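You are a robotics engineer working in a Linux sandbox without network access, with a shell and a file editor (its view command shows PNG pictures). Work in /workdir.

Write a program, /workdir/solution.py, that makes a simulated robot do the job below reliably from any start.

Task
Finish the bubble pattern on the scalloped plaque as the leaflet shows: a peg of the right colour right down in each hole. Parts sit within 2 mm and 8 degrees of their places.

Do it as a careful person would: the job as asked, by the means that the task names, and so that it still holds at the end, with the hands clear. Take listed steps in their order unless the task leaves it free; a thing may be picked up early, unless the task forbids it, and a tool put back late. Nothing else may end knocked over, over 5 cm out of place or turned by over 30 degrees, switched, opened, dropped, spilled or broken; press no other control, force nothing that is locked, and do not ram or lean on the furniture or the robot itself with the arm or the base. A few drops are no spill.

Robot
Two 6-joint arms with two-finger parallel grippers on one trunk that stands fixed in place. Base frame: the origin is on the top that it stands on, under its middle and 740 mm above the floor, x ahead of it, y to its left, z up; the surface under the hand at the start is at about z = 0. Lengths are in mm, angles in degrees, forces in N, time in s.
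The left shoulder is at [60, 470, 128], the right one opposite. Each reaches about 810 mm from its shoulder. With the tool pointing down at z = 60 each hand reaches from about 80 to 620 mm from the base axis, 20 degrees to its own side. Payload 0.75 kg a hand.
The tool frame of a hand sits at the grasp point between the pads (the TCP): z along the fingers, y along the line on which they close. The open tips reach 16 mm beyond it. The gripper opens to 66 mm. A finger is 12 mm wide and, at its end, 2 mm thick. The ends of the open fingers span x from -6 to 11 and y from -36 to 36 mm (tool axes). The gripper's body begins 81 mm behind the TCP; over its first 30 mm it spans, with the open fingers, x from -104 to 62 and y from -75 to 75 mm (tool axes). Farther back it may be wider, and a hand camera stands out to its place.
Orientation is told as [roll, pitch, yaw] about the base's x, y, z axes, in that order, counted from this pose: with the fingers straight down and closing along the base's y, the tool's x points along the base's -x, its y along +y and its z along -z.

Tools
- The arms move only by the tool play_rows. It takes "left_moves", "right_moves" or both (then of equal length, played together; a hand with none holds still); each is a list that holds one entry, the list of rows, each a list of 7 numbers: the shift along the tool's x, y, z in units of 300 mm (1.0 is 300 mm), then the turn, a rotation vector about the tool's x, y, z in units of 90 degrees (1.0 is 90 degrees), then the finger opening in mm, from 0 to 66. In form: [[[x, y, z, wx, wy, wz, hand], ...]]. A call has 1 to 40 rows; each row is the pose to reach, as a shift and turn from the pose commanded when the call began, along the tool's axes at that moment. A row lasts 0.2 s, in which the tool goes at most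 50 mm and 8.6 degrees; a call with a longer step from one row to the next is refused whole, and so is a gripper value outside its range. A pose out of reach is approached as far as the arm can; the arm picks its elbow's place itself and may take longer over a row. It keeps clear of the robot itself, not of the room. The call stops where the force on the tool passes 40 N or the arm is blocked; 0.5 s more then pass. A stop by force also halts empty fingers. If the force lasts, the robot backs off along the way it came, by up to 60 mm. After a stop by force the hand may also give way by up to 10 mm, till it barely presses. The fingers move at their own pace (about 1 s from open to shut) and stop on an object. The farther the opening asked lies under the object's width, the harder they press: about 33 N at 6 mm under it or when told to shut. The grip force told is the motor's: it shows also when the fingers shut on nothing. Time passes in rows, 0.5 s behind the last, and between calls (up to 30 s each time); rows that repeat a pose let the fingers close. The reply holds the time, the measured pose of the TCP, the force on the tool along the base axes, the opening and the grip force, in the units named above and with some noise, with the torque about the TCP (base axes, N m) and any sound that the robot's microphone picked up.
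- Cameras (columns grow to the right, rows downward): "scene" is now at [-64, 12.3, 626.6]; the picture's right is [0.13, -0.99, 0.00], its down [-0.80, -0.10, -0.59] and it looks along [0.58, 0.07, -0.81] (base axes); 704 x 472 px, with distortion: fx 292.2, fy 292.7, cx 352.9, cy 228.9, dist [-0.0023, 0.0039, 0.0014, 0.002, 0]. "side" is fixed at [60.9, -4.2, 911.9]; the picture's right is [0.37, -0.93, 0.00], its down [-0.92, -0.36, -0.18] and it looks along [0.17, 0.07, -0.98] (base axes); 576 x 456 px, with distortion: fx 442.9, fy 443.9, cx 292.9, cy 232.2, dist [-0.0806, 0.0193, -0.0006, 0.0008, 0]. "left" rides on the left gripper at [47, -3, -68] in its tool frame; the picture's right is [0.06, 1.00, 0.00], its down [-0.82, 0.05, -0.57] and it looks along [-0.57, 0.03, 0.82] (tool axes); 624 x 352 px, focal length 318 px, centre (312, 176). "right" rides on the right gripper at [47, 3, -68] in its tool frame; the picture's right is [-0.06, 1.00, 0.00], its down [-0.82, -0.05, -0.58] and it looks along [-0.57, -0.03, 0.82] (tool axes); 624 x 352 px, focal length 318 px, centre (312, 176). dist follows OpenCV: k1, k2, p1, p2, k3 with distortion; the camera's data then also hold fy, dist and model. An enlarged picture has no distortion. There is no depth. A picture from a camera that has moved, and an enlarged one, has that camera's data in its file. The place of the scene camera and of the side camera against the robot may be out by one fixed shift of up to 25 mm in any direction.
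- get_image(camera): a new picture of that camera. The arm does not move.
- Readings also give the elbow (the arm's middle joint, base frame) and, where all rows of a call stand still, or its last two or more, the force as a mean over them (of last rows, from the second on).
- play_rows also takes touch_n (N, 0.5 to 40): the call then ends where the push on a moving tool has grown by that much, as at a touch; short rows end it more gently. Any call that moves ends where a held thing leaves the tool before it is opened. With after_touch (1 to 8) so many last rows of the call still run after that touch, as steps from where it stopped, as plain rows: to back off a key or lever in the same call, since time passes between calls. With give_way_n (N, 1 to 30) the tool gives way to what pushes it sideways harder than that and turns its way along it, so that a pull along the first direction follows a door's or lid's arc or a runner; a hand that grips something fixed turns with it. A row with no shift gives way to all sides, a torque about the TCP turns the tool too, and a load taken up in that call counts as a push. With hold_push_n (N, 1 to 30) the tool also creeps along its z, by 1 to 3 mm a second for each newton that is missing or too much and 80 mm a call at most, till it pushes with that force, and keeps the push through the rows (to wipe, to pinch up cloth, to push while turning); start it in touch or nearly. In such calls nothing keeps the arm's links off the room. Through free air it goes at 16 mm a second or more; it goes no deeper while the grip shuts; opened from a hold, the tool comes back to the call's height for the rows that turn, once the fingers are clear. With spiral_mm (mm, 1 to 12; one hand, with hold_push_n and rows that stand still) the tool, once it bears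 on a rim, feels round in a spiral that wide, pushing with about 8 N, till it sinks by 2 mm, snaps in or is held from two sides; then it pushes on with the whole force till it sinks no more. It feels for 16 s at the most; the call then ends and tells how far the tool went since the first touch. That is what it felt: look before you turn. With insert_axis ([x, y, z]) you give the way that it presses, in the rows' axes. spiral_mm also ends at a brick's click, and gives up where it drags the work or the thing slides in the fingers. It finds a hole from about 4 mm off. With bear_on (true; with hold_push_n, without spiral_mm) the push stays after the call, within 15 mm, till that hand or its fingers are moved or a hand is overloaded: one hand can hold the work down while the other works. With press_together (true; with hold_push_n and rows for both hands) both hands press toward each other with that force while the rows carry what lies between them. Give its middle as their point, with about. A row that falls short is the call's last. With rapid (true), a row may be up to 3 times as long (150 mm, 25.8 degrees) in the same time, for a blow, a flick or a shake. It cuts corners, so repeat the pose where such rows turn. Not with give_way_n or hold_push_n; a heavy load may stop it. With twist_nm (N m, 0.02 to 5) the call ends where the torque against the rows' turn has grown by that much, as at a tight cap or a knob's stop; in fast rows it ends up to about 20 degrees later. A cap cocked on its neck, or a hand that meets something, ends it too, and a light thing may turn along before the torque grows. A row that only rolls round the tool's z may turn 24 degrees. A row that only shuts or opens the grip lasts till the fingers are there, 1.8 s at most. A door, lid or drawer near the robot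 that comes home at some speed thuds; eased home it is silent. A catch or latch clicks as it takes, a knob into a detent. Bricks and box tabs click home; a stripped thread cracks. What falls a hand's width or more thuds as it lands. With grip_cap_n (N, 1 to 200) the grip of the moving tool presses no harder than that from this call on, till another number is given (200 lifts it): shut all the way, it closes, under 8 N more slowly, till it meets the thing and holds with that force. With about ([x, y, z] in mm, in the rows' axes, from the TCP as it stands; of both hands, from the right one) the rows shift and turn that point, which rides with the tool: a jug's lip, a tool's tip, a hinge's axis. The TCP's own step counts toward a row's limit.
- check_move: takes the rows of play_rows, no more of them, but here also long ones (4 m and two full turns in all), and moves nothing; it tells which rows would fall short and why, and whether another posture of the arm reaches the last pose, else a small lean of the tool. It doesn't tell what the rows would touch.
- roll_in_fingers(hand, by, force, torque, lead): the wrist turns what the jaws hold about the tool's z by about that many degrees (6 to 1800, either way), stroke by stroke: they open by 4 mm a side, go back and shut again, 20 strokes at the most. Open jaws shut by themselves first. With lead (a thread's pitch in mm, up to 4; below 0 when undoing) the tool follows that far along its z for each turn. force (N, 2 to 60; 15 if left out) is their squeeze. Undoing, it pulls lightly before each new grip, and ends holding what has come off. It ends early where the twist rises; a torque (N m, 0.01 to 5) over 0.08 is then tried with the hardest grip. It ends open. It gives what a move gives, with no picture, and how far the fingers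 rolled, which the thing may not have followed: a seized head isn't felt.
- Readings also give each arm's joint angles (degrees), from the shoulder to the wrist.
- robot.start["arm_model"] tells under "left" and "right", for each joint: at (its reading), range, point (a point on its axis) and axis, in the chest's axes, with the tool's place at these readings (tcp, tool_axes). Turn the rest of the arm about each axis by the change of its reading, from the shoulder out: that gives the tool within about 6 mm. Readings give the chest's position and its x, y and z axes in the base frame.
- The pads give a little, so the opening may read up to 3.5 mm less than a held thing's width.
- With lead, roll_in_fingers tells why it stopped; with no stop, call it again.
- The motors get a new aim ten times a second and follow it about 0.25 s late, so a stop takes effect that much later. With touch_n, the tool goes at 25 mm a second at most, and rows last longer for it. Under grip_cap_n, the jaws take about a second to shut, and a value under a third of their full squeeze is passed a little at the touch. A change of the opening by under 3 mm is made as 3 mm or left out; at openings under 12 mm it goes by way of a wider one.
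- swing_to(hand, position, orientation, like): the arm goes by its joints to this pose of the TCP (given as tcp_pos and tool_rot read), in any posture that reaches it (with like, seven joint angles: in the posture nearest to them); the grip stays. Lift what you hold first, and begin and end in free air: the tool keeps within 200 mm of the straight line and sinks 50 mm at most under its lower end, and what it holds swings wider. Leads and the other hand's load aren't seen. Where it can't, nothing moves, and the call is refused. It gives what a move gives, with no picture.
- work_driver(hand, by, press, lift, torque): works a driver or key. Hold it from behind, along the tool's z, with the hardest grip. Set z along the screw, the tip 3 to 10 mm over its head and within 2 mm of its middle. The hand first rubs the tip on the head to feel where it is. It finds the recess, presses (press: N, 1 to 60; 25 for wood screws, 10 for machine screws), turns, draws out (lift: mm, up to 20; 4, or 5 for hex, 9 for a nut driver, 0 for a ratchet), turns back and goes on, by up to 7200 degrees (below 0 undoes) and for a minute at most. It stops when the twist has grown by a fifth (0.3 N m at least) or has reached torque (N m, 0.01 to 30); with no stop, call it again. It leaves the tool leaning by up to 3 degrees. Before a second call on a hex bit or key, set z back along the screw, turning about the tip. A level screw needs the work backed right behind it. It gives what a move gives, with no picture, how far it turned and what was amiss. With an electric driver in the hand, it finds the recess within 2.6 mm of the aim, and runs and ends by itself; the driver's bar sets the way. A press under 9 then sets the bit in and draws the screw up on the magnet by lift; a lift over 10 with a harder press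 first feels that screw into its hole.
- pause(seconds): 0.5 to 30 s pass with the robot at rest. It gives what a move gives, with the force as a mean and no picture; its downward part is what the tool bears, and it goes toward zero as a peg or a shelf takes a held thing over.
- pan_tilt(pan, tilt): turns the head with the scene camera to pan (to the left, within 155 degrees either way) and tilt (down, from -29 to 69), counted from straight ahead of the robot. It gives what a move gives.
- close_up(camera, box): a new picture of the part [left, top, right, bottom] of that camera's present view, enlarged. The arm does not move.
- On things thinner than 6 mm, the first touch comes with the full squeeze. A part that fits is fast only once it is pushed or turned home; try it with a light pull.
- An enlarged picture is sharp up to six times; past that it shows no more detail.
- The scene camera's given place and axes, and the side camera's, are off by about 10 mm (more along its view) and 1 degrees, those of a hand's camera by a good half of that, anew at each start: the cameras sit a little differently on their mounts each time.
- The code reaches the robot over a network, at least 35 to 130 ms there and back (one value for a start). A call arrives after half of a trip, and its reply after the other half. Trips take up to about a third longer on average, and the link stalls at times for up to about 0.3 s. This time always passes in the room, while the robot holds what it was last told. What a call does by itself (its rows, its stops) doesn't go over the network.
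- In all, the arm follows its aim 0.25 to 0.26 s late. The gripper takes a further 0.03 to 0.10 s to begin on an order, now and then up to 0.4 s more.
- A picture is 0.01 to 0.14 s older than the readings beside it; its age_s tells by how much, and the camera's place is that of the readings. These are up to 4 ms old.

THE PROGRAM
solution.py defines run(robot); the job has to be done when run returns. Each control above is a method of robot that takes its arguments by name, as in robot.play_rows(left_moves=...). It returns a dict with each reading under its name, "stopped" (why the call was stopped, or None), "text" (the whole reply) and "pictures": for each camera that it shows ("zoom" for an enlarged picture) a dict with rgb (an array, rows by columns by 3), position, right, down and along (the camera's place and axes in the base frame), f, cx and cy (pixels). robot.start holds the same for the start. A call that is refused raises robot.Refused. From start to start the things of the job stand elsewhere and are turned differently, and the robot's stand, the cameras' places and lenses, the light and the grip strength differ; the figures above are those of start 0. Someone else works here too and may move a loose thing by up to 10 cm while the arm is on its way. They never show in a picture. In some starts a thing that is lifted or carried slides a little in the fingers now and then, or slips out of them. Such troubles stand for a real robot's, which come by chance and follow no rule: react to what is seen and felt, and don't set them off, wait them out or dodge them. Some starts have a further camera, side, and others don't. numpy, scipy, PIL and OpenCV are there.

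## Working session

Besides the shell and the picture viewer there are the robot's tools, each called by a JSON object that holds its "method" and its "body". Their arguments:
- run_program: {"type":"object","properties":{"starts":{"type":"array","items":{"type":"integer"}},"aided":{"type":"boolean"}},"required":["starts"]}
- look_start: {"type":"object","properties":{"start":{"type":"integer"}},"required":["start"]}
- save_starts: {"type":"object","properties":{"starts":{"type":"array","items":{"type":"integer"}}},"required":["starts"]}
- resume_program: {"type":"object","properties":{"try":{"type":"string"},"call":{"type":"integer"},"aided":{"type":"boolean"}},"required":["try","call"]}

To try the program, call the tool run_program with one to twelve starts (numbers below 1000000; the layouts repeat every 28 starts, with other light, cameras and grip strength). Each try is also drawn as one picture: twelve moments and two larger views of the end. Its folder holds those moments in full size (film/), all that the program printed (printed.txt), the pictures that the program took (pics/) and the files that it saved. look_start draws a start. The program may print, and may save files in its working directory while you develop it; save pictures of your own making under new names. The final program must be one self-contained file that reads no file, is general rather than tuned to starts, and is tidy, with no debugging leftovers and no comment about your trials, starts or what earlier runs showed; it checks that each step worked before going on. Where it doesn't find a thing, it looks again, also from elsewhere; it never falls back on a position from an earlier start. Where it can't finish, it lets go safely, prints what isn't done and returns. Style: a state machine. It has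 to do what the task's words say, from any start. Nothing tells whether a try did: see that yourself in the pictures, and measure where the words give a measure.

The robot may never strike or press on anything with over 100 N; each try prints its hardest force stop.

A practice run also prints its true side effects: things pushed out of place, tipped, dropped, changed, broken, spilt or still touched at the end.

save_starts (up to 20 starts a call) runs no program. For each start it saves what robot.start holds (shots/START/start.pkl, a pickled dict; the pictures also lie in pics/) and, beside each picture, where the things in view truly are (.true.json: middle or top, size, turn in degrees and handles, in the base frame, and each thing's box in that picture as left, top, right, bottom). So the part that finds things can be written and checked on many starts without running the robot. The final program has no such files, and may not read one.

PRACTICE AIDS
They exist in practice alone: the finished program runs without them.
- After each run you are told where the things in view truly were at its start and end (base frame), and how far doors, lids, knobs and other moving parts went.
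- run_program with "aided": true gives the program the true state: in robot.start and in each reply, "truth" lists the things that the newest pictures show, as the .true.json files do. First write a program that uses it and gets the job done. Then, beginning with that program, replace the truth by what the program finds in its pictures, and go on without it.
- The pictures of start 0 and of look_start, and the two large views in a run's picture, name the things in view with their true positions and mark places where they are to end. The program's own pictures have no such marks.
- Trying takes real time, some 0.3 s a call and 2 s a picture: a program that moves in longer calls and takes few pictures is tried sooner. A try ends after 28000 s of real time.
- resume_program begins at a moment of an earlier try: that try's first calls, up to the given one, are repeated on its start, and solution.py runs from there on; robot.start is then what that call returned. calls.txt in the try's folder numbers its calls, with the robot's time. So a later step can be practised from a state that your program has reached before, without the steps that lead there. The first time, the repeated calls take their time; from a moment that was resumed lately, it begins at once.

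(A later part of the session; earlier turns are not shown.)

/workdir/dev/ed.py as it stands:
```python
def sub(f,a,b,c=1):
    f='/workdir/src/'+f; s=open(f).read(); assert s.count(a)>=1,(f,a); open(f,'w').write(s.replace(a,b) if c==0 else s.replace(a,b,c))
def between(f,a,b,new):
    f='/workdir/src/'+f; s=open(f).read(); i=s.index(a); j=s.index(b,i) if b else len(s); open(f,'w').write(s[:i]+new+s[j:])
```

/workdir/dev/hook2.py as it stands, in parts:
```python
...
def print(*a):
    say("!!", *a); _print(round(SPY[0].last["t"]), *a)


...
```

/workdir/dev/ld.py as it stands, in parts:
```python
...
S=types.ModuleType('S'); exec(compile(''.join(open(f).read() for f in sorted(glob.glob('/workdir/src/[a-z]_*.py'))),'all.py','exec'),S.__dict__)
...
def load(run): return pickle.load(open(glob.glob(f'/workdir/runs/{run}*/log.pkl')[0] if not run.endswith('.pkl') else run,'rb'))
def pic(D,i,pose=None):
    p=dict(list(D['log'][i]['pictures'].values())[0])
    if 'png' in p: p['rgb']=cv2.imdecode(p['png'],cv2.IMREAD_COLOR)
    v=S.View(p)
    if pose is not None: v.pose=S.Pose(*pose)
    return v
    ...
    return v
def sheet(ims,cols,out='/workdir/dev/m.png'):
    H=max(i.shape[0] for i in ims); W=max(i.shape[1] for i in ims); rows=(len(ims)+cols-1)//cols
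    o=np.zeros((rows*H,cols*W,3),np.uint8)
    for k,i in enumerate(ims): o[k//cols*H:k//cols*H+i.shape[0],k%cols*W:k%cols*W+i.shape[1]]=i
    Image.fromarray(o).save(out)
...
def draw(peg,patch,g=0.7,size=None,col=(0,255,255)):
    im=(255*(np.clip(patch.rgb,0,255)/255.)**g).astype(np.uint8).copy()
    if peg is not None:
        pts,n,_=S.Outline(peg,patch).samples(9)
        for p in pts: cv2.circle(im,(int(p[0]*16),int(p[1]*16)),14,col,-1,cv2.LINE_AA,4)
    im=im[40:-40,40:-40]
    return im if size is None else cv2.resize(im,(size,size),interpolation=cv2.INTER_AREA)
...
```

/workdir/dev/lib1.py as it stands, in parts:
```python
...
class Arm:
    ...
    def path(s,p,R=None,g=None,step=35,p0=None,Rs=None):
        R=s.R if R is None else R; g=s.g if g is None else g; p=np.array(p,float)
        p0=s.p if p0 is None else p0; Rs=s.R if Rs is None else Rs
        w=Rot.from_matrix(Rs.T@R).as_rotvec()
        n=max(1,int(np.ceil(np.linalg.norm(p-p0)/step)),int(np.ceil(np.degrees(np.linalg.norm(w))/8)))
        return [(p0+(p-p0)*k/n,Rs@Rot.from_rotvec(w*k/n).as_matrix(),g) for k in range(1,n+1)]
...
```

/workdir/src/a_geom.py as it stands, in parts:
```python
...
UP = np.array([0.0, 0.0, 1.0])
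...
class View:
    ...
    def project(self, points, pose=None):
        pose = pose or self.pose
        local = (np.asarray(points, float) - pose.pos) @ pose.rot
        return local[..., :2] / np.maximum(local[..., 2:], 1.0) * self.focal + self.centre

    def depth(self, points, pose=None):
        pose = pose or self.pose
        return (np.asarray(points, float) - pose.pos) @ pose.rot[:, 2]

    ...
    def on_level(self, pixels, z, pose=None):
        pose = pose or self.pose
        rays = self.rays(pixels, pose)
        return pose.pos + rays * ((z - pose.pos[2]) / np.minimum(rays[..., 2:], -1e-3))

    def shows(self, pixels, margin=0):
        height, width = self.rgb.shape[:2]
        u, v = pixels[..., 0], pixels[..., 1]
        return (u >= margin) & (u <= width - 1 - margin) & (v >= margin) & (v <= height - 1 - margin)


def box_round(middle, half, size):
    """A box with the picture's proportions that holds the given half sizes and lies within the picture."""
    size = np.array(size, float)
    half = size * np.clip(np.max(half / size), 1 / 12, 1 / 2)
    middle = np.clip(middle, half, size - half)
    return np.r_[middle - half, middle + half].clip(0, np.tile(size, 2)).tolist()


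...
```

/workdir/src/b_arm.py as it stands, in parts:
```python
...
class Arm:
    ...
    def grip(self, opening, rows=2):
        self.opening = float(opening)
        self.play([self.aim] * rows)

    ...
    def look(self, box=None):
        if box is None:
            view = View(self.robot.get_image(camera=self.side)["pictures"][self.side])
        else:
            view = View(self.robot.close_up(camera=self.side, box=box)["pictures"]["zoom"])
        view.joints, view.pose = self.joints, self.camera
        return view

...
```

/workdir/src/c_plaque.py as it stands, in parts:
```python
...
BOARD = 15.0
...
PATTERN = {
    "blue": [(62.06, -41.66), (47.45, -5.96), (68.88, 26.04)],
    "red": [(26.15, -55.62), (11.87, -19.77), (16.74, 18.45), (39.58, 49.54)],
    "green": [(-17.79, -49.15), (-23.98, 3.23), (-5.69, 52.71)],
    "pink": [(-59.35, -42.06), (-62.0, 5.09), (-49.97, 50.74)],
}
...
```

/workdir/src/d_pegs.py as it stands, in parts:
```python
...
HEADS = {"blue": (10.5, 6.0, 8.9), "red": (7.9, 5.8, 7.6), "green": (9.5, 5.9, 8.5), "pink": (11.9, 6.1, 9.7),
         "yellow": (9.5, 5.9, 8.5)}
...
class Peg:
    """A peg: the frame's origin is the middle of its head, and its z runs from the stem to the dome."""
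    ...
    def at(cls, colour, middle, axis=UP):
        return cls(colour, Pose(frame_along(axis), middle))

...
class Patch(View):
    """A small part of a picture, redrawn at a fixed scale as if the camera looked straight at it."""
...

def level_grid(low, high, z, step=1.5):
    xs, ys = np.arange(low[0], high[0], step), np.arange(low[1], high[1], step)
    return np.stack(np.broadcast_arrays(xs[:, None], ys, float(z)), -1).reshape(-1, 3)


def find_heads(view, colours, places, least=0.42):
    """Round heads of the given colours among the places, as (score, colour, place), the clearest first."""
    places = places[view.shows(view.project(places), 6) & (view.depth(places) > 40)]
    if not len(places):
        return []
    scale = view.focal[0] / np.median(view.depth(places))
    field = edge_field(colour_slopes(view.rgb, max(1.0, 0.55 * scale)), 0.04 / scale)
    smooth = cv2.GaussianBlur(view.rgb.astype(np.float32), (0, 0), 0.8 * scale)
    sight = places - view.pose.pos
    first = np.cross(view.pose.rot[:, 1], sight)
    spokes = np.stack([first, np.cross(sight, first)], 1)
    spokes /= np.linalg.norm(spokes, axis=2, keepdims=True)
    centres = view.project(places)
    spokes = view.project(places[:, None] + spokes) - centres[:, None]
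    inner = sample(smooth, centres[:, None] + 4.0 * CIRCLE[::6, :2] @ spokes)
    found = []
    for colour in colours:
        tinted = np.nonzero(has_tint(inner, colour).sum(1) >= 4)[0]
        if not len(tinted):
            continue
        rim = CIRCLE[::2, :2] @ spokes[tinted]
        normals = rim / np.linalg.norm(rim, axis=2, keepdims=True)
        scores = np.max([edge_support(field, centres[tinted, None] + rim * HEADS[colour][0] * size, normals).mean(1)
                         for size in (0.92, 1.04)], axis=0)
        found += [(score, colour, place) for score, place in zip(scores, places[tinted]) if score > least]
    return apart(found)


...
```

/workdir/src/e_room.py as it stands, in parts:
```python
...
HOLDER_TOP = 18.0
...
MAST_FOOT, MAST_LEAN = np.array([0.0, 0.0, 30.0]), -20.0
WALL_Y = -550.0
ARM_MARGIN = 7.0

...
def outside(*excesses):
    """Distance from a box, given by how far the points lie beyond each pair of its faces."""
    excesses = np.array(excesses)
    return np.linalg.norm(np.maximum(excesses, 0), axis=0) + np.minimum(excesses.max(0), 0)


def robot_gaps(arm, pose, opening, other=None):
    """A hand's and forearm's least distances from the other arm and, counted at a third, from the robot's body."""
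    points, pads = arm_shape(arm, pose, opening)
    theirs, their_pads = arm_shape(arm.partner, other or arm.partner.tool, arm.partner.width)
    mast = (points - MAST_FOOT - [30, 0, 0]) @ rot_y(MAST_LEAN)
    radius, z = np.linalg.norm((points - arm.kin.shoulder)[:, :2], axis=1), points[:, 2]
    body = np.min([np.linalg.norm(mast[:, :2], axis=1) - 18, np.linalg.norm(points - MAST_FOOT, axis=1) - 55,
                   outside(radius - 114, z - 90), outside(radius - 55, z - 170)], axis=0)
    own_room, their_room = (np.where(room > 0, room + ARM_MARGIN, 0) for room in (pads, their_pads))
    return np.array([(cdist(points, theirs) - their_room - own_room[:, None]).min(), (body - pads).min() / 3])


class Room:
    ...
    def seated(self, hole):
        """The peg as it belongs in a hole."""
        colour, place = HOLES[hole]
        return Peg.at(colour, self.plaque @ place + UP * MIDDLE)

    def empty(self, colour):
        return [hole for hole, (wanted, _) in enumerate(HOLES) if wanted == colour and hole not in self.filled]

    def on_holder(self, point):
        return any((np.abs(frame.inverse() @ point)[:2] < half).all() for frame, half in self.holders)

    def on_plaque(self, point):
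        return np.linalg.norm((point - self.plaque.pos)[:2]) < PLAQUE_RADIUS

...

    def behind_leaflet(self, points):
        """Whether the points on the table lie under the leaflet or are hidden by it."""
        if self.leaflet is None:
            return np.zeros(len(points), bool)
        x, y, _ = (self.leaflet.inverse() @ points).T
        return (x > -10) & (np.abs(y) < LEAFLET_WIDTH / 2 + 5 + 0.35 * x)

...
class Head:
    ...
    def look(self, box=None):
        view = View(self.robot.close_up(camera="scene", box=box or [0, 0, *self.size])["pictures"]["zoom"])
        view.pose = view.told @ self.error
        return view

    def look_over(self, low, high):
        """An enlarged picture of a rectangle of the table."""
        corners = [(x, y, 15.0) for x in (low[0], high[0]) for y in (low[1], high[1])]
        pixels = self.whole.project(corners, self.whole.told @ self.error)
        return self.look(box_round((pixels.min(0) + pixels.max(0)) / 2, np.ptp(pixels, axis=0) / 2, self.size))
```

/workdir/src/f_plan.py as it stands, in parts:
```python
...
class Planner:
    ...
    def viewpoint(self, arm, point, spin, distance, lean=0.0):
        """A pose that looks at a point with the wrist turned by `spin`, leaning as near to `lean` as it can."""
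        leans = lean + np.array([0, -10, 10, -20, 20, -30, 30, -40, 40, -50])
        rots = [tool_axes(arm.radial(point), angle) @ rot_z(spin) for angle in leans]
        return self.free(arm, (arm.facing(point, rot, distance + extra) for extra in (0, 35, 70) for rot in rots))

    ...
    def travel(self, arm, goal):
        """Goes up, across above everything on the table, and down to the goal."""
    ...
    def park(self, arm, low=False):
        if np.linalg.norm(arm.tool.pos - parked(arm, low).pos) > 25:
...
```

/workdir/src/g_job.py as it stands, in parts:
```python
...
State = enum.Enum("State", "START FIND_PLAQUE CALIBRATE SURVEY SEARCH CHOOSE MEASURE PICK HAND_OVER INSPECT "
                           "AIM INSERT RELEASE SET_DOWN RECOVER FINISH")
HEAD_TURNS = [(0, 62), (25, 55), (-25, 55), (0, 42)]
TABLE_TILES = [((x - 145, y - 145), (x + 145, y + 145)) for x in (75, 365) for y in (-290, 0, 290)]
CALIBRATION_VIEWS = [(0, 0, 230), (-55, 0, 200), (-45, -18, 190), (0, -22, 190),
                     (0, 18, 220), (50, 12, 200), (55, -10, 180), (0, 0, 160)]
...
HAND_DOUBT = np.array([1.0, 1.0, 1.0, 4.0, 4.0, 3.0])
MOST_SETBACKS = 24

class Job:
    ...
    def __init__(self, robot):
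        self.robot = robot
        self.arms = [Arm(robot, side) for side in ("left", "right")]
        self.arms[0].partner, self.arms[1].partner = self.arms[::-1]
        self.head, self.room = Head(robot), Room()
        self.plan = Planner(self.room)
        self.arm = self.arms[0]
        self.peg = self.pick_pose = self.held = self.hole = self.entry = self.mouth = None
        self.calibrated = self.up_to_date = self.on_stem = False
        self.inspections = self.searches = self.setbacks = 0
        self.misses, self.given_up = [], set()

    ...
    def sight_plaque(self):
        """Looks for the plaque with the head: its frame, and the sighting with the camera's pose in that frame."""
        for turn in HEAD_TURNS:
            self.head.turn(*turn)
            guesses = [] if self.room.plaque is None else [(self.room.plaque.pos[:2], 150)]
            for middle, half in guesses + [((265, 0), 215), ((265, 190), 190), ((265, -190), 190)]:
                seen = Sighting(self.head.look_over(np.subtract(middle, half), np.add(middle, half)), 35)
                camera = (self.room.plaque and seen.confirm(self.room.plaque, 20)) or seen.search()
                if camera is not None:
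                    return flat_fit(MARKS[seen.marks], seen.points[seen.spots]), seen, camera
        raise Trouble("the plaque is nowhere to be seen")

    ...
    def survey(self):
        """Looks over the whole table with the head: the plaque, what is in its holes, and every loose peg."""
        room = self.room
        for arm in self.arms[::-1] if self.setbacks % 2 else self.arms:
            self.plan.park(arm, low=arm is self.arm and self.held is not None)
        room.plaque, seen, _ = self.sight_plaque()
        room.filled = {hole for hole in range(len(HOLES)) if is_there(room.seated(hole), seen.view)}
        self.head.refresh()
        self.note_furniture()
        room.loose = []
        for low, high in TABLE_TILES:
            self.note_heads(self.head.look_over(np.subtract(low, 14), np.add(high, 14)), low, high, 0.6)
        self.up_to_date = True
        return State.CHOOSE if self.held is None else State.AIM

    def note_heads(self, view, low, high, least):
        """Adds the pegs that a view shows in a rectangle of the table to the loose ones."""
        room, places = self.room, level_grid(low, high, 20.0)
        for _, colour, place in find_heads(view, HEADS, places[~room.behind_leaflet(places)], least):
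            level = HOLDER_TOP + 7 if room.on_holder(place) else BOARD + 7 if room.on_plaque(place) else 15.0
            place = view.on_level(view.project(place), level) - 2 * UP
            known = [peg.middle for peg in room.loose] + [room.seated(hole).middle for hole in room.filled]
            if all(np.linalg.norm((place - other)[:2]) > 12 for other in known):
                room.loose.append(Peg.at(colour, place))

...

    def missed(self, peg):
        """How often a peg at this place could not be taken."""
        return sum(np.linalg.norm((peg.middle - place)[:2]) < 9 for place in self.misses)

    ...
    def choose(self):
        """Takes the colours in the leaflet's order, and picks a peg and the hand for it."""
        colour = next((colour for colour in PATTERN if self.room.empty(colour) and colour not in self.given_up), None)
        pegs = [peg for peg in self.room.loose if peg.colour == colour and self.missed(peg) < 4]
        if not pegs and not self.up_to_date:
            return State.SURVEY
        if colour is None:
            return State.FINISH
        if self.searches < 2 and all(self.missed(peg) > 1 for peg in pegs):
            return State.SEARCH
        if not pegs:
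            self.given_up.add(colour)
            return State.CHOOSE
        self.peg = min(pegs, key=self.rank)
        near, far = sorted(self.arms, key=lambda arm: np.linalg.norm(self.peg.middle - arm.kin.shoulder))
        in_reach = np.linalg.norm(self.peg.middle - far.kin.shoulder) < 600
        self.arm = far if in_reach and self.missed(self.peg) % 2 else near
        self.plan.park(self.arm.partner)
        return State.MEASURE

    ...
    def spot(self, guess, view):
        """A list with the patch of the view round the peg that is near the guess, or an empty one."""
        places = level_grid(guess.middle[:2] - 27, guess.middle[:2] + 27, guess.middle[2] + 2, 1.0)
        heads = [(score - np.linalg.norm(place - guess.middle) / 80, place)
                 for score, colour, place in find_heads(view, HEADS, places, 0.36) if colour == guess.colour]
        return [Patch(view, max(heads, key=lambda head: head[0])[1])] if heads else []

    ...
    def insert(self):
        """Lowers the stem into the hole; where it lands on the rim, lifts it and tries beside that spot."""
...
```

{"method": "run_program", "body": {"starts": [161,168,170,177,178], "aided": true}}

```text
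start 161: the program ran to its end; ended at 1362 s after 636 calls; force stops 0; side effects: none; picture: runs/029_start161/film.png
truly, at the start (base frame, mm): scalloped plaque middle [234.0, 64.0, 9.0], turned -83.0 degrees; blue bubble peg middle [266.0, 311.0, 20.0], turned -103.0 degrees; blue bubble peg middle [86.0, -273.0, 12.0], turned -103.0 degrees; blue bubble peg middle [342.0, 246.0, 20.0], turned -103.0 degrees; red bubble peg middle [309.0, 301.0, 19.0], turned -103.0 degrees; red bubble peg middle [139.0, -142.0, 19.0], turned -67.0 degrees; red bubble peg middle [385.0, 236.0, 19.0], turned -103.0 degrees; red bubble peg middle [117.0, -201.0, 19.0], turned -67.0 degrees; green bubble peg middle [299.0, 256.0, 20.0], turned -103.0 degrees; green bubble peg middle [58.0, -177.0, 20.0], turned -67.0 degrees; green bubble peg middle [179.0, -124.0, 20.0], turned -67.0 degrees; pink bubble peg middle [395.0, 281.0, 21.0], turned -103.0 degrees; pink bubble peg middle [98.0, -159.0, 21.0], turned -67.0 degrees; pink bubble peg middle [352.0, 291.0, 21.0], turned -103.0 degrees; plaque leaflet middle [487.0, -38.0, 133.0], turned -90.0 degrees; yellow bubble peg middle [256.0, 266.0, 20.0], turned -103.0 degrees
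truly, at the end (base frame, mm): scalloped plaque middle [234.0, 64.0, 9.0], turned -83.0 degrees; blue bubble peg middle [299.0, 28.0, 17.0], turned 121.0 degrees; blue bubble peg middle [282.0, 62.0, 17.0], turned -99.0 degrees; blue bubble peg middle [300.0, 96.0, 17.0], turned -60.0 degrees; red bubble peg middle [249.0, 84.0, 16.0], turned -152.0 degrees; red bubble peg middle [247.0, 46.0, 16.0], turned -73.0 degrees; red bubble peg middle [269.0, 117.0, 16.0], turned -165.0 degrees; red bubble peg middle [265.0, 11.0, 16.0], turned -126.0 degrees; green bubble peg middle [223.0, 116.0, 17.0], turned -120.0 degrees; green bubble peg middle [221.0, 14.0, 17.0], turned -82.0 degrees; green bubble peg middle [210.0, 65.0, 17.0], turned 0.0 degrees; pink bubble peg middle [172.0, 63.0, 18.0], turned 153.0 degrees; pink bubble peg middle [179.0, 16.0, 18.0], turned -95.0 degrees; pink bubble peg middle [179.0, 110.0, 18.0], turned -135.0 degrees; drop holder middle [325.0, 273.0, 9.0], turned -103.0 degrees; yellow bubble peg middle [256.0, 266.0, 20.0], turned -103.0 degrees
160 DROPPED at [297.1  95.7  77.9]
162 AIM: the blue peg has slipped
234 HAND_OVER: the right arm cannot reach [245. -41. 171.]
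255 SET_DOWN: the blue peg was put down
607 DROPPED at [290.7 145.   76.9]
609 AIM: the red peg has slipped
782 DROPPED at [227.5  14.5  77.2]
784 AIM: the green peg has slipped
961 DROPPED at [361.7 221.   78.6]
965 AIM: the pink peg has slipped
1359 Done: every hole has its peg.
pecks 14 inspect 4 cpu 106 pics 224

start 168: the program ran to its end; ended at 1320 s after 681 calls; force stops 0; side effects: none; picture: runs/029_start168/film.png
truly, at the start (base frame, mm): scalloped plaque middle [313.0, 66.0, 9.0], turned -82.0 degrees; blue bubble peg middle [236.0, 277.0, 20.0], turned -70.0 degrees; blue bubble peg middle [97.0, -141.0, 12.0], turned -123.0 degrees; blue bubble peg middle [334.0, 263.0, 20.0], turned -70.0 degrees; red bubble peg middle [277.0, 292.0, 19.0], turned -70.0 degrees; red bubble peg middle [314.0, -119.0, 19.0], turned -78.0 degrees; red bubble peg middle [375.0, 278.0, 19.0], turned -70.0 degrees; red bubble peg middle [280.0, -173.0, 19.0], turned -78.0 degrees; green bubble peg middle [293.0, 249.0, 20.0], turned -70.0 degrees; green bubble peg middle [228.0, -137.0, 20.0], turned -78.0 degrees; green bubble peg middle [357.0, -110.0, 20.0], turned -78.0 degrees; pink bubble peg middle [360.0, 322.0, 21.0], turned -70.0 degrees; pink bubble peg middle [253.0, -57.0, 13.0], turned -62.0 degrees; pink bubble peg middle [319.0, 307.0, 21.0], turned -70.0 degrees; yellow bubble peg middle [323.0, -164.0, 20.0], turned -78.0 degrees; drop holder middle [297.0, -146.0, 9.0], turned -78.0 degrees
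truly, at the end (base frame, mm): scalloped plaque middle [313.0, 66.0, 9.0], turned -82.0 degrees; blue bubble peg middle [379.0, 33.0, 17.0], turned -127.0 degrees; blue bubble peg middle [360.0, 66.0, 17.0], turned -144.0 degrees; blue bubble peg middle [378.0, 101.0, 17.0], turned -18.0 degrees; red bubble peg middle [327.0, 48.0, 16.0], turned -87.0 degrees; red bubble peg middle [346.0, 121.0, 16.0], turned -8.0 degrees; red bubble peg middle [327.0, 87.0, 16.0], turned -105.0 degrees; red bubble peg middle [345.0, 14.0, 16.0], turned -62.0 degrees; green bubble peg middle [301.0, 15.0, 17.0], turned 34.0 degrees; green bubble peg middle [288.0, 67.0, 17.0], turned -86.0 degrees; green bubble peg middle [300.0, 118.0, 17.0], turned -65.0 degrees; pink bubble peg middle [250.0, 64.0, 18.0], turned -110.0 degrees; pink bubble peg middle [259.0, 18.0, 18.0], turned 99.0 degrees; pink bubble peg middle [257.0, 110.0, 18.0], turned -148.0 degrees; drop holder middle [305.0, 277.0, 9.0], turned -70.0 degrees; yellow bubble peg middle [251.0, 233.0, 20.0], turned -70.0 degrees
156 DROPPED at [334.3 123.7  78.1]
159 AIM: the blue peg has slipped
326 DROPPED at [330.9  18.   76.8]
328 AIM: the red peg has slipped
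505 DROPPED at [299.  215.8  78. ]
508 AIM: the green peg has slipped
530 MEASURE: no green peg is at [366. 184.]
877 DROPPED at [263.8 107.6  77.9]
878 AIM: the pink peg has slipped
1105 PICK: the left hand has not got hold of the pink peg
1149 PICK: the left hand has not got hold of the pink peg
1318 Done: every hole has its peg.
pecks 14 inspect 4 cpu 108 pics 253

start 170: the program ran to its end; ended at 1136 s after 560 calls; force stops 0; side effects: none; picture: runs/029_start170/film.png
truly, at the start (base frame, mm): scalloped plaque middle [209.0, 85.0, 9.0], turned -83.0 degrees; blue bubble peg middle [102.0, 316.0, 20.0], turned -77.0 degrees; blue bubble peg middle [52.0, -191.0, 12.0], turned -69.0 degrees; blue bubble peg middle [198.0, 291.0, 20.0], turned -77.0 degrees; red bubble peg middle [145.0, 326.0, 19.0], turned -77.0 degrees; red bubble peg middle [204.0, -60.0, 11.0], turned -114.0 degrees; red bubble peg middle [241.0, 302.0, 19.0], turned -77.0 degrees; red bubble peg middle [211.0, -190.0, 19.0], turned -81.0 degrees; green bubble peg middle [155.0, 281.0, 20.0], turned -77.0 degrees; green bubble peg middle [161.0, -151.0, 20.0], turned -81.0 degrees; green bubble peg middle [291.0, -130.0, 20.0], turned -81.0 degrees; pink bubble peg middle [231.0, 346.0, 21.0], turned -77.0 degrees; pink bubble peg middle [204.0, -144.0, 21.0], turned -81.0 degrees; pink bubble peg middle [188.0, 336.0, 21.0], turned -77.0 degrees; drop holder middle [172.0, 309.0, 9.0], turned -77.0 degrees; yellow bubble peg middle [113.0, 271.0, 20.0], turned -77.0 degrees
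truly, at the end (base frame, mm): scalloped plaque middle [209.0, 85.0, 9.0], turned -83.0 degrees; blue bubble peg middle [275.0, 50.0, 17.0], turned 111.0 degrees; blue bubble peg middle [275.0, 117.0, 17.0], turned 91.0 degrees; blue bubble peg middle [257.0, 84.0, 17.0], turned -92.0 degrees; red bubble peg middle [224.0, 105.0, 16.0], turned -82.0 degrees; red bubble peg middle [244.0, 138.0, 16.0], turned 55.0 degrees; red bubble peg middle [223.0, 66.0, 16.0], turned -106.0 degrees; red bubble peg middle [240.0, 32.0, 16.0], turned -86.0 degrees; green bubble peg middle [199.0, 137.0, 17.0], turned -85.0 degrees; green bubble peg middle [196.0, 34.0, 17.0], turned -70.0 degrees; green bubble peg middle [185.0, 86.0, 17.0], turned -70.0 degrees; pink bubble peg middle [147.0, 85.0, 18.0], turned -124.0 degrees; pink bubble peg middle [154.0, 37.0, 18.0], turned -63.0 degrees; pink bubble peg middle [154.0, 131.0, 18.0], turned -109.0 degrees; drop holder middle [171.0, 309.0, 9.0], turned -77.0 degrees; yellow bubble peg middle [255.0, -183.0, 20.0], turned -81.0 degrees
168 DROPPED at [221.5 157.   77.2]
170 AIM: the blue peg has slipped
424 MEASURE: no red peg is at [204. -56.]
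568 DROPPED at [249.2 124.1  88.1]
570 AIM: the red peg has slipped
735 DROPPED at [194.4 169.2  77.8]
737 AIM: the green peg has slipped
934 DROPPED at [237.3  10.7  96.5]
937 AIM: the green peg has slipped
1132 Done: every hole has its peg.
pecks 14 inspect 3 cpu 73 pics 196

start 177: the program ran to its end; ended at 1030 s after 529 calls; force stops 0; side effects: none; picture: runs/029_start177/film.png
truly, at the start (base frame, mm): scalloped plaque middle [215.0, -13.0, 9.0], turned -93.0 degrees; blue bubble peg middle [180.0, 188.0, 20.0], turned -66.0 degrees; blue bubble peg middle [19.0, -162.0, 12.0], turned 171.0 degrees; blue bubble peg middle [279.0, 181.0, 20.0], turned -66.0 degrees; red bubble peg middle [220.0, 205.0, 19.0], turned -66.0 degrees; red bubble peg middle [289.0, -226.0, 19.0], turned -115.0 degrees; red bubble peg middle [319.0, 199.0, 19.0], turned -66.0 degrees; red bubble peg middle [229.0, -249.0, 19.0], turned -115.0 degrees; green bubble peg middle [239.0, 163.0, 20.0], turned -66.0 degrees; green bubble peg middle [209.0, -189.0, 20.0], turned -115.0 degrees; green bubble peg middle [329.0, -245.0, 20.0], turned -115.0 degrees; pink bubble peg middle [301.0, 241.0, 21.0], turned -66.0 degrees; pink bubble peg middle [249.0, -208.0, 21.0], turned -115.0 degrees; pink bubble peg middle [260.0, 223.0, 21.0], turned -66.0 degrees; drop holder middle [250.0, 193.0, 9.0], turned -66.0 degrees; yellow bubble peg middle [269.0, -268.0, 20.0], turned -115.0 degrees
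truly, at the end (base frame, mm): scalloped plaque middle [215.0, -13.0, 9.0], turned -93.0 degrees; blue bubble peg middle [285.0, 8.0, 17.0], turned 0.0 degrees; blue bubble peg middle [274.0, -59.0, 17.0], turned -161.0 degrees; blue bubble peg middle [262.0, -22.0, 17.0], turned 18.0 degrees; red bubble peg middle [233.0, 4.0, 16.0], turned -88.0 degrees; red bubble peg middle [258.0, 34.0, 16.0], turned 112.0 degrees; red bubble peg middle [225.0, -34.0, 16.0], turned -93.0 degrees; red bubble peg middle [236.0, -70.0, 16.0], turned -102.0 degrees; green bubble peg middle [193.0, -61.0, 17.0], turned 136.0 degrees; green bubble peg middle [191.0, -8.0, 17.0], turned -108.0 degrees; green bubble peg middle [213.0, 41.0, 17.0], turned -87.0 degrees; pink bubble peg middle [169.0, 41.0, 18.0], turned -101.0 degrees; pink bubble peg middle [153.0, -50.0, 18.0], turned 96.0 degrees; pink bubble peg middle [153.0, -3.0, 18.0], turned -98.0 degrees; yellow bubble peg middle [269.0, -268.0, 20.0], turned -115.0 degrees; drop holder middle [259.0, -238.0, 9.0], turned -115.0 degrees
166 DROPPED at [254.4 -21.4  78.1]
168 AIM: the blue peg has slipped
343 DROPPED at [238.9 -64.8  77.6]
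345 AIM: the red peg has slipped
524 DROPPED at [222.6  98.4  77.7]
526 AIM: the green peg has slipped
552 MEASURE: no green peg is at [254. 128.]
843 DROPPED at [147.8 -50.9  77.6]
845 AIM: the pink peg has slipped
1027 Done: every hole has its peg.
pecks 13 inspect 1 cpu 73 pics 192

start 178: the program ran to its end; ended at 1563 s after 794 calls; force stops 0; side effects: none; picture: runs/029_start178/film.png
truly, at the start (base frame, mm): scalloped plaque middle [300.0, 81.0, 9.0], turned -85.0 degrees; blue bubble peg middle [224.0, 327.0, 20.0], turned -88.0 degrees; blue bubble peg middle [106.0, -178.0, 12.0], turned -179.0 degrees; blue bubble peg middle [314.0, 284.0, 20.0], turned -88.0 degrees; red bubble peg middle [268.0, 328.0, 19.0], turned -88.0 degrees; red bubble peg middle [339.0, -129.0, 19.0], turned -91.0 degrees; red bubble peg middle [358.0, 285.0, 19.0], turned -88.0 degrees; red bubble peg middle [294.0, -174.0, 19.0], turned -91.0 degrees; green bubble peg middle [270.0, 282.0, 20.0], turned -88.0 degrees; green bubble peg middle [251.0, -127.0, 20.0], turned -91.0 degrees; green bubble peg middle [383.0, -130.0, 20.0], turned -91.0 degrees; pink bubble peg middle [356.0, 331.0, 21.0], turned -88.0 degrees; pink bubble peg middle [342.0, -76.0, 13.0], turned 10.0 degrees; pink bubble peg middle [312.0, 330.0, 21.0], turned -88.0 degrees; yellow bubble peg middle [338.0, -175.0, 20.0], turned -91.0 degrees; drop holder middle [316.0, -151.0, 9.0], turned -91.0 degrees
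truly, at the end (base frame, mm): scalloped plaque middle [300.0, 81.0, 9.0], turned -85.0 degrees; blue bubble peg middle [368.0, 111.0, 17.0], turned -43.0 degrees; blue bubble peg middle [347.0, 78.0, 17.0], turned -3.0 degrees; blue bubble peg middle [364.0, 43.0, 17.0], turned -56.0 degrees; red bubble peg middle [316.0, 101.0, 16.0], turned 113.0 degrees; red bubble peg middle [337.0, 133.0, 16.0], turned 160.0 degrees; red bubble peg middle [313.0, 61.0, 16.0], turned 153.0 degrees; red bubble peg middle [329.0, 27.0, 16.0], turned -81.0 degrees; green bubble peg middle [291.0, 133.0, 17.0], turned -97.0 degrees; green bubble peg middle [285.0, 30.0, 17.0], turned -82.0 degrees; green bubble peg middle [275.0, 82.0, 17.0], turned -67.0 degrees; pink bubble peg middle [237.0, 82.0, 18.0], turned -128.0 degrees; pink bubble peg middle [348.0, -28.0, 13.0], turned -20.0 degrees; pink bubble peg middle [247.0, 129.0, 18.0], turned -124.0 degrees; drop holder middle [291.0, 306.0, 9.0], turned -88.0 degrees; yellow bubble peg middle [225.0, 280.0, 20.0], turned -88.0 degrees
163 DROPPED at [351.  113.5  77.5]
165 AIM: the blue peg has slipped
446 DROPPED at [339.8 -91.7  77.8]
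449 AIM: the red peg has slipped
500 SET_DOWN: the red peg was put down
659 RELEASE: the red peg is not right down in its hole
788 DROPPED at [314.9  62.1  78. ]
789 AIM: the red peg has slipped
987 DROPPED at [ 247.8 -122.4   77.8]
991 AIM: the green peg has slipped
1112 SET_DOWN: the red peg was put down
1445 MEASURE: no pink peg is at [130. 537.]
1545 MEASURE: no pink peg is at [ 159. -185.]
1560 Not done: 1 pink hole(s) without a peg.
pecks 15 inspect 5 cpu 112 pics 302
```

```bash
cd /workdir; grep -n '^SURVEY\|^SEARCH\|filled\|^!!' runs/029_start178/trace.txt | tail -22 | cut -c1-230; python3 - <<'E'
import sys; sys.path.insert(0,'/workdir/dev')
from ld import *
D=load('029_start178'); last=None
for i,d in enumerate(D['log']):
    for t in d.get('truth',[]):
        if t['name'].startswith('pink') and t['centre'][1]<0 and (t['centre'],t['tilt'])!=last: last=(t['centre'],t['tilt']); print(i,last)
ims=[]
for i,d in list(enumerate(D['log']))[-75:]:
    if d['pictures'] and d['call'] in('close_up','get_image'):
        v=pic(D,i); p=np.array([348.,-28,13])
        if v.depth(p)>50 and v.shows(v.project(p),12):
            im=draw(None,S.Patch(v,p),1.0,200).copy(); cv2.putText(im,f"{i} {d['args']['camera']}",(3,14),0,.5,(255,255,255),1); ims.append(im)
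sheet(ims[:12],6)
E
```

```text
371:!! DROPPED at [ 247.8 -122.4   77.8]
372:!! AIM: the green peg has slipped
374:SURVEY call 499 t 994 right
376:   filled [0, 1, 2, 3, 4, 6, 9] loose [('ye', 332, -172, 23), ('gr', 247, -126, 23), ('gr', 378, -127, 23), ('pi', 308, 331, 23), ('pi', 350, 330, 23), ('ye', 219, 279, 23)] holders 2 leaflet [450.3 100.    0. ]
378:SEARCH call 508 t 1002 right
379:   filled [0, 1, 2, 3, 4, 6, 9] loose [('ye', 332, -172, 23), ('gr', 247, -126, 23), ('gr', 378, -127, 23), ('pi', 308, 331, 23), ('pi', 350, 330, 23), ('ye', 219, 279, 23), ('pi', 132, 540, 13), ('re', 293, 81, 20)] holders 2
401:!! SET_DOWN: the red peg was put down
403:SURVEY call 554 t 1115 left
405:   filled [0, 1, 2, 3, 4, 6, 9] loose [('re', 130, 183, 13), ('ye', 332, -172, 23), ('gr', 247, -126, 23), ('gr', 378, -127, 23), ('pi', 308, 331, 23), ('pi', 351, 331, 23), ('ye', 220, 279, 23)] holders 2 leaflet [450.5 101. 
528:SURVEY call 705 t 1416 left
530:   filled [0, 1, 2, 3, 4, 5, 6, 7, 8, 9, 11, 12] loose [('ye', 332, -172, 23), ('ye', 219, 279, 23)] holders 2 leaflet [450.5 101.    0. ]
532:SEARCH call 714 t 1423 left
533:   filled [0, 1, 2, 3, 4, 5, 6, 7, 8, 9, 11, 12] loose [('ye', 332, -172, 23), ('ye', 219, 279, 23), ('pi', 130, 537, 13)] holders 2 leaflet [450.5 101.    0. ]
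536:!! MEASURE: no pink peg is at [130. 537.]
538:SURVEY call 736 t 1448 left
540:   filled [0, 1, 2, 3, 4, 5, 6, 7, 8, 9, 11, 12] loose [('ye', 332, -172, 23), ('ye', 219, 279, 23)] holders 2 leaflet [450.3 101.    0. ]
542:SEARCH call 747 t 1454 left
543:   filled [0, 1, 2, 3, 4, 5, 6, 7, 8, 9, 11, 12] loose [('ye', 332, -172, 23), ('ye', 219, 279, 23), ('re', -2, -187, 13), ('pi', 159, -185, 13), ('re', 215, -174, 13)] holders 2 leaflet [450.3 101.    0. ]
551:!! MEASURE: no pink peg is at [ 159. -185.]
553:SURVEY call 784 t 1550 right
555:   filled [0, 1, 2, 3, 4, 5, 6, 7, 8, 9, 11, 12] loose [('ye', 332, -172, 23), ('ye', 219, 279, 23)] holders 2 leaflet [450.3 102.    0. ]
559:!! Not done: 1 pink hole(s) without a peg.
0 ([342.0, -76.0, 13.0], 0)
213 ([348.0, -29.0, 13.0], 151)
265 ([348.0, -28.0, 13.0], 151)
```

View /workdir/dev/m.png

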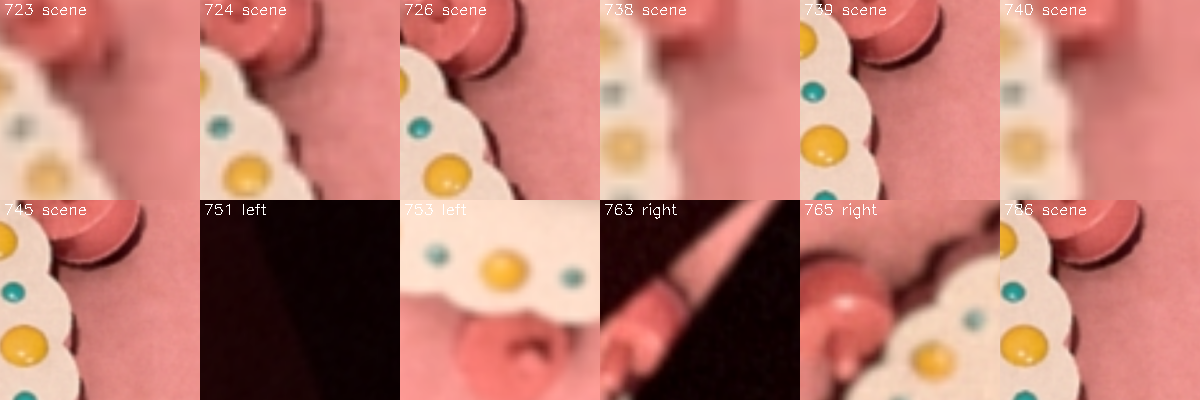

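```bash
cd /workdir; python3 - <<'E'
import sys; sys.path.insert(0,'/workdir/dev')
from ld import *
D=load('029_start178')
p=np.array([348.,-28,13])
for i,d in enumerate(D['log']):
    if 705<=i<=783 and d['pictures'] and d['call'] in('close_up','get_image'):
        v=pic(D,i)
        if v.depth(p)>50 and v.shows(v.project(p),12) and v.focal[0]/v.depth(p)>0.8:
            H=S.find_heads(v,['pink'],S.level_grid(p[:2]-40,p[:2]+40,20.),0.2)
            print(i,d['args']['camera'],'scale %.1f'%(v.focal[0]/v.depth(p)),[(round(float(s),2),q[:2].round().tolist()) for s,c,q in H[:3]])
ims=[pic(D,i).rgb for i in (745,753,765,763)]
sheet([cv2.resize(i,(600,int(600*i.shape[0]/i.shape[1]))) for i in ims],2)
E
```

```text
706 scene scale 1.8 [(0.49, [374.0, -22.0]), (0.35, [362.0, -28.0]), (0.24, [335.0, -32.0])]
712 scene scale 1.8 [(0.47, [370.0, -24.0]), (0.22, [356.0, -28.0]), (0.22, [335.0, -32.0])]
716 scene scale 0.8 [(0.39, [372.0, -20.0]), (0.32, [358.0, -26.0])]
718 scene scale 1.3 [(0.45, [372.0, -20.0]), (0.28, [358.0, -26.0]), (0.22, [335.0, -30.0])]
724 scene scale 0.8 [(0.43, [364.0, -28.0]), (0.25, [376.0, -22.0]), (0.2, [335.0, -34.0])]
726 scene scale 1.3 [(0.43, [362.0, -29.0]), (0.33, [374.0, -22.0]), (0.26, [335.0, -34.0])]
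739 scene scale 1.8 [(0.47, [374.0, -22.0]), (0.33, [362.0, -28.0]), (0.21, [312.0, -32.0])]
745 scene scale 1.8 [(0.46, [365.0, -28.0]), (0.28, [377.0, -22.0]), (0.23, [335.0, -32.0])]
751 left scale 0.9 [(0.28, [312.0, -14.0]), (0.25, [328.0, -41.0]), (0.23, [353.0, 10.0])]
753 left scale 0.9 [(0.45, [356.0, -36.0])]
763 right scale 1.0 [(0.38, [310.0, 10.0]), (0.36, [353.0, -52.0]), (0.27, [323.0, -64.0])]
765 right scale 1.0 [(0.47, [359.0, -40.0]), (0.25, [338.0, -38.0]), (0.21, [382.0, -29.0])]
```

View /workdir/dev/m.png

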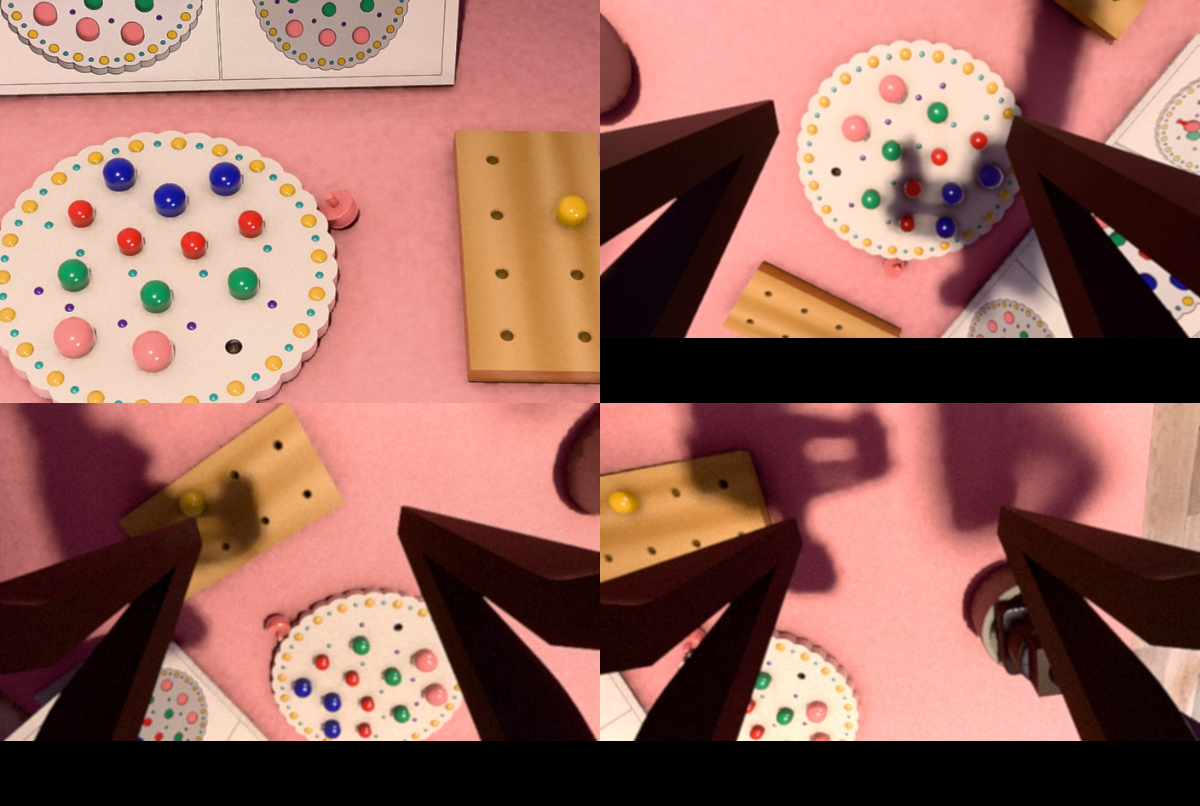

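```bash
cd /workdir; cat > /tmp/e3.py <<'E'
import sys; sys.path.insert(0,'/workdir/dev')
from ed import *
sub('e_room.py','''    def behind_leaflet(self, points):''','''    def new_pegs(self, view, colours, low, high, least):
        """Yields (score, peg) for the heads that a view shows in a rectangle of the table where no peg is known."""
        places = level_grid(low, high, 20.0)
        for score, colour, place in find_heads(view, colours, places[~self.behind_leaflet(places)], least):
            level = HOLDER_TOP + 7 if self.on_holder(place) else BOARD + 7 if self.on_plaque(place) else 15.0
            place = view.on_level(view.project(place), level) - 2 * UP
            known = self.loose + [self.seated(hole) for hole in self.filled]
            if all(np.linalg.norm((place - peg.middle)[:2]) > 12 for peg in known):
                yield score, Peg.at(colour, place)

    def behind_leaflet(self, points):''')
sub('e_room.py','''        """An enlarged picture of a rectangle of the table."""
        corners = [(x, y, 15.0) for x in (low[0], high[0]) for y in (low[1], high[1])]
''','''        """An enlarged picture of a rectangle of the table."""
        corners = [(x, y, BOARD) for x in (low[0], high[0]) for y in (low[1], high[1])]
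''')
between('g_job.py','''        for low, high in TABLE_TILES:''','''    def missed(''','''        for middle in TABLE_TILES:
            view = self.head.look_over(middle, 159)
            room.loose += [peg for _, peg in room.new_pegs(view, HEADS, middle, 145, 0.6)]
        self.up_to_date = True
        return State.CHOOSE if self.held is None else State.AIM

    def search(self):
        """Looks for a missing peg with the head turned, then with the hands, and follows the best of the hints."""
        self.searches += 1
        if self.searches == 1:
            self.hints = []
            for turn, side in ((HEAD_TURNS[1], 1), (HEAD_TURNS[2], -1)):
                self.head.turn(*turn)
                for middle in itertools.product((0, 280, 560), (130 * side, 410 * side)):
                    self.note_hints(self.head.look_over(middle, 154), middle, 140)
        for arm in self.arms if self.searches == 2 else []:
            arm.grip(66)
            for x, y in SEARCH_SPOTS:
                point = np.array([x, y * arm.outward, BOARD])
                pose = self.plan.viewpoint(arm, point, 0, 290, -15)
                if pose is not None:
                    self.plan.travel(arm, pose)
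                    self.note_hints(arm.look(), point[:2], 160)
            self.plan.park(arm)
        if self.hints:
            self.room.loose.append(max((peg for _, peg in self.hints), key=self.promise))
        return State.CHOOSE

    def note_hints(self, view, middle, half):
        """Keeps even faint signs of a peg of the wanted colour, unless they lie on the robot itself."""
        for score, peg in self.room.new_pegs(view, [self.wanted], middle, half, 0.36):
            if all(np.linalg.norm((peg.middle - arm.kin.shoulder)[:2]) > BASE_RADIUS for arm in self.arms):
                self.hints.append((score - 0.33, peg))

    def promise(self, peg):
        """The weight of all hints at this place, less for each time that it has disappointed."""
        near = [weight for weight, other in self.hints if np.linalg.norm(other.middle - peg.middle) < 18]
        return sum(near) * 0.3 ** self.missed(peg)

    @property
    def wanted(self):
        """The first colour in the leaflet's order that still has an empty hole, or None."""
        return next((colour for colour in PATTERN if self.room.empty(colour) and colour not in self.given_up), None)

''')
sub('g_job.py','''        colour = next((colour for colour in PATTERN if self.room.empty(colour) and colour not in self.given_up), None)
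        pegs =''','''        colour = self.wanted
        pegs =''')
sub('g_job.py','if self.searches < 2 and all(','if self.searches < MOST_SEARCHES and all(')
sub('g_job.py','''            self.given_up.add(colour)
''','''            self.given_up.add(colour)
            self.searches = 0
''')
sub('g_job.py','MOST_SETBACKS = 24','MOST_SETBACKS, MOST_SEARCHES = 24, 7')
between('g_job.py','TABLE_TILES =','CALIBRATION_VIEWS =','''TABLE_TILES = list(itertools.product((75, 365), (-290, 0, 290)))
SEARCH_SPOTS = [(110, 260), (110, 70), (290, 70), (290, 260), (450, 300)]
''')
sub('g_job.py','self.misses, self.given_up = [], set()','self.misses, self.hints, self.given_up = [], [], set()')
sub('g_job.py','self.head.look_over(np.subtract(middle, half), np.add(middle, half))','self.head.look_over(middle, half)')
sub('g_job.py','places = level_grid(guess.middle[:2] - 27, guess.middle[:2] + 27, guess.middle[2] + 2, 1.0)','places = level_grid(guess.middle, 27, guess.middle[2] + 2, 1.0)')
between('e_room.py','    def look_over(',None,'''    def look_over(self, middle, half):
        """An enlarged picture of a square of the table."""
        corners = [(middle[0] + x, middle[1] + y, BOARD) for x in (-half, half) for y in (-half, half)]
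        pixels = self.whole.project(corners, self.whole.told @ self.error)
        return self.look(box_round((pixels.min(0) + pixels.max(0)) / 2, np.ptp(pixels, axis=0) / 2, self.size))
''')
sub('e_room.py','def new_pegs(self, view, colours, low, high, least):','def new_pegs(self, view, colours, middle, half, least):')
sub('e_room.py','in a rectangle of the table where no peg is known','in a square of the table where no peg is known')
sub('e_room.py','level_grid(low, high, 20.0)','level_grid(middle, half, 20.0)')
between('d_pegs.py','def level_grid(','    return np.stack(np.broadcast','''def level_grid(middle, half, z, step=1.5):
    """Points that cover a level square."""
    xs, ys = (centre + np.arange(-half, half, step) for centre in middle[:2])
''')
sub('e_room.py','WALL_Y = -550.0\n','BASE_RADIUS, WALL_Y = 114.0, -550.0\n')
sub('e_room.py','outside(radius - 114, z - 90)','outside(radius - BASE_RADIUS, z - 90)')
sub('d_pegs.py','places, least=0.42):','places, least):')
E
python3 /tmp/e3.py; awk 'length>120{print FILENAME":"FNR": "$0}' src/*.py; grep -n 'level_grid\|look_over\|find_heads' src/*.py | cut -c1-150; grep -n -B8 -A3 'HAND_OVER: the right arm cannot' runs/029_start161/trace.txt | cut -c1-160;  grep -n -B14 -A5 'RELEASE: the red' runs/029_start178/trace.txt | cut -c1-160
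```

```text
src/d_pegs.py:255:def level_grid(middle, half, z, step=1.5):
src/d_pegs.py:261:def find_heads(view, colours, places, least):
src/e_room.py:153:        places = level_grid(middle, half, 20.0)
src/e_room.py:154:        for score, colour, place in find_heads(view, colours, places[~self.behind_leaflet(places)], least):
src/e_room.py:210:    def look_over(self, middle, half):
src/g_job.py:62:                seen = Sighting(self.head.look_over(middle, half), 35)
src/g_job.py:109:            view = self.head.look_over(middle, 159)
src/g_job.py:122:                    self.note_hints(self.head.look_over(middle, 154), middle, 140)
src/g_job.py:212:        places = level_grid(guess.middle, 27, guess.middle[2] + 2, 1.0)
src/g_job.py:214:                 for score, colour, place in find_heads(view, HEADS, places, 0.36) if colour == guess.colour]
54-PICK call 102 t 192 left
55-   locate 33 shift [-0.6 -0.3 -0. ] clear 0.77 
56-     move 104 z 42.3 miss [ 1.5 -0.   2.5] F [-3.5  5.4  0.8] w 17.6
57-     move 105 z 30.6 miss [0.7 2.1 1.1] F [-2.9  8.  -0.4] w 17.6
58-     move 106 z 30.6 miss [1.6 1.8 1. ] F [-2.1  5.5  0.5] w 17.6
59-     move 107 z 30.6 miss [0.3 1.9 0.2] F [1.2 0.6 2.1] w 17.6
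60-     move 109 z 43.4 miss [ 0.9  0.3 -1. ] F [-0.3 -0.9 -4.5] w 4.7
61-HAND_OVER call 110 t 206 left held [-6.3  0.  22.5] [-37.   -0.3  43.7] hole 1
62:!! HAND_OVER: the right arm cannot reach [245. -41. 171.]
63-RECOVER call 116 t 234 left held [-6.3  0.  22.5] [-37.   -0.3  43.7] hole 1
64-SET_DOWN call 119 t 246 left held [-6.3  0.  22.5] [-37.   -0.3  43.7] hole 1
65-!! SET_DOWN: the blue peg was put down
200-     move 299 z 37.2 miss [ 0.  -0.4  0.7] F [  7.2 -10.5  -1.3] w 14.4
201-     move 300 z 30.7 miss [ 0.4 -1.2  0.4] F [-6.1  9.2  0.8] w 14.4
202-     move 301 z 25.1 miss [-0.  -0.4  1.4] F [-0.5  1.6  6.5] w 14.4
203-     move 302 z 22.7 miss [ 0.2 -0.   3.8] F [ 4.8 -5.1  9.9] w 14.4
204-     move 303 z 37.1 miss [ 0.5 -0.9  2.5] F [ 1.6  0.  -4.5] w 14.4
205-     move 304 z 37.3 miss [-0.4 -1.1  0.9] F [  6.2 -10.4  -1.5] w 14.4
206-     move 305 z 30.7 miss [-0.1 -1.4  0.3] F [-6.6  8.9 -0.6] w 14.4
207-     move 306 z 25.1 miss [ 0.6 -0.4  0.7] F [ 1.3 -2.5  6.4] w 14.4
208-     move 307 z 22.7 miss [ 0.9 -0.1  1.9] F [ 1.3 -4.1  7.8] w 14.4
209-     move 308 z 20.2 miss [ 0.6 -0.4  1. ] F [ 0.7 -2.8  3.8] w 14.4
210-     move 309 z 17.8 miss [-0.1 -0.   2.3] F [ 3.2 -6.4 11.4] w 14.4
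211-   locate 84 shift [ 1.5 -2.1  0.5] clear 0.64 [true [337.0, 131.0, 21.0] tilt 16]
212-RELEASE call 311 t 655 left held [ 3.5  1.  15.2] [ 15.5   2.1 -55.1] hole 6
213-   locate 85 shift [ 1.1 -2.6  0. ] clear 0.59 [true [337.0, 131.0, 20.0] tilt 13]
214:!! RELEASE: the red peg is not right down in its hole
215-RECOVER call 314 t 659 left
216-SURVEY call 316 t 662 left
217-   plaque 86 confirm 57 spots (57, 18, array([296.4,  81.3,  15.1]), 0.0)
218-   filled [0, 1, 2, 3] loose [('ye', 332, -172, 23), ('gr', 247, -126, 23), ('gr', 376, -127, 23), ('re', 334, 131, 20), ('gr', 266, 284, 23), ('re', 351, 2
219-CHOOSE call 325 t 668 left
```

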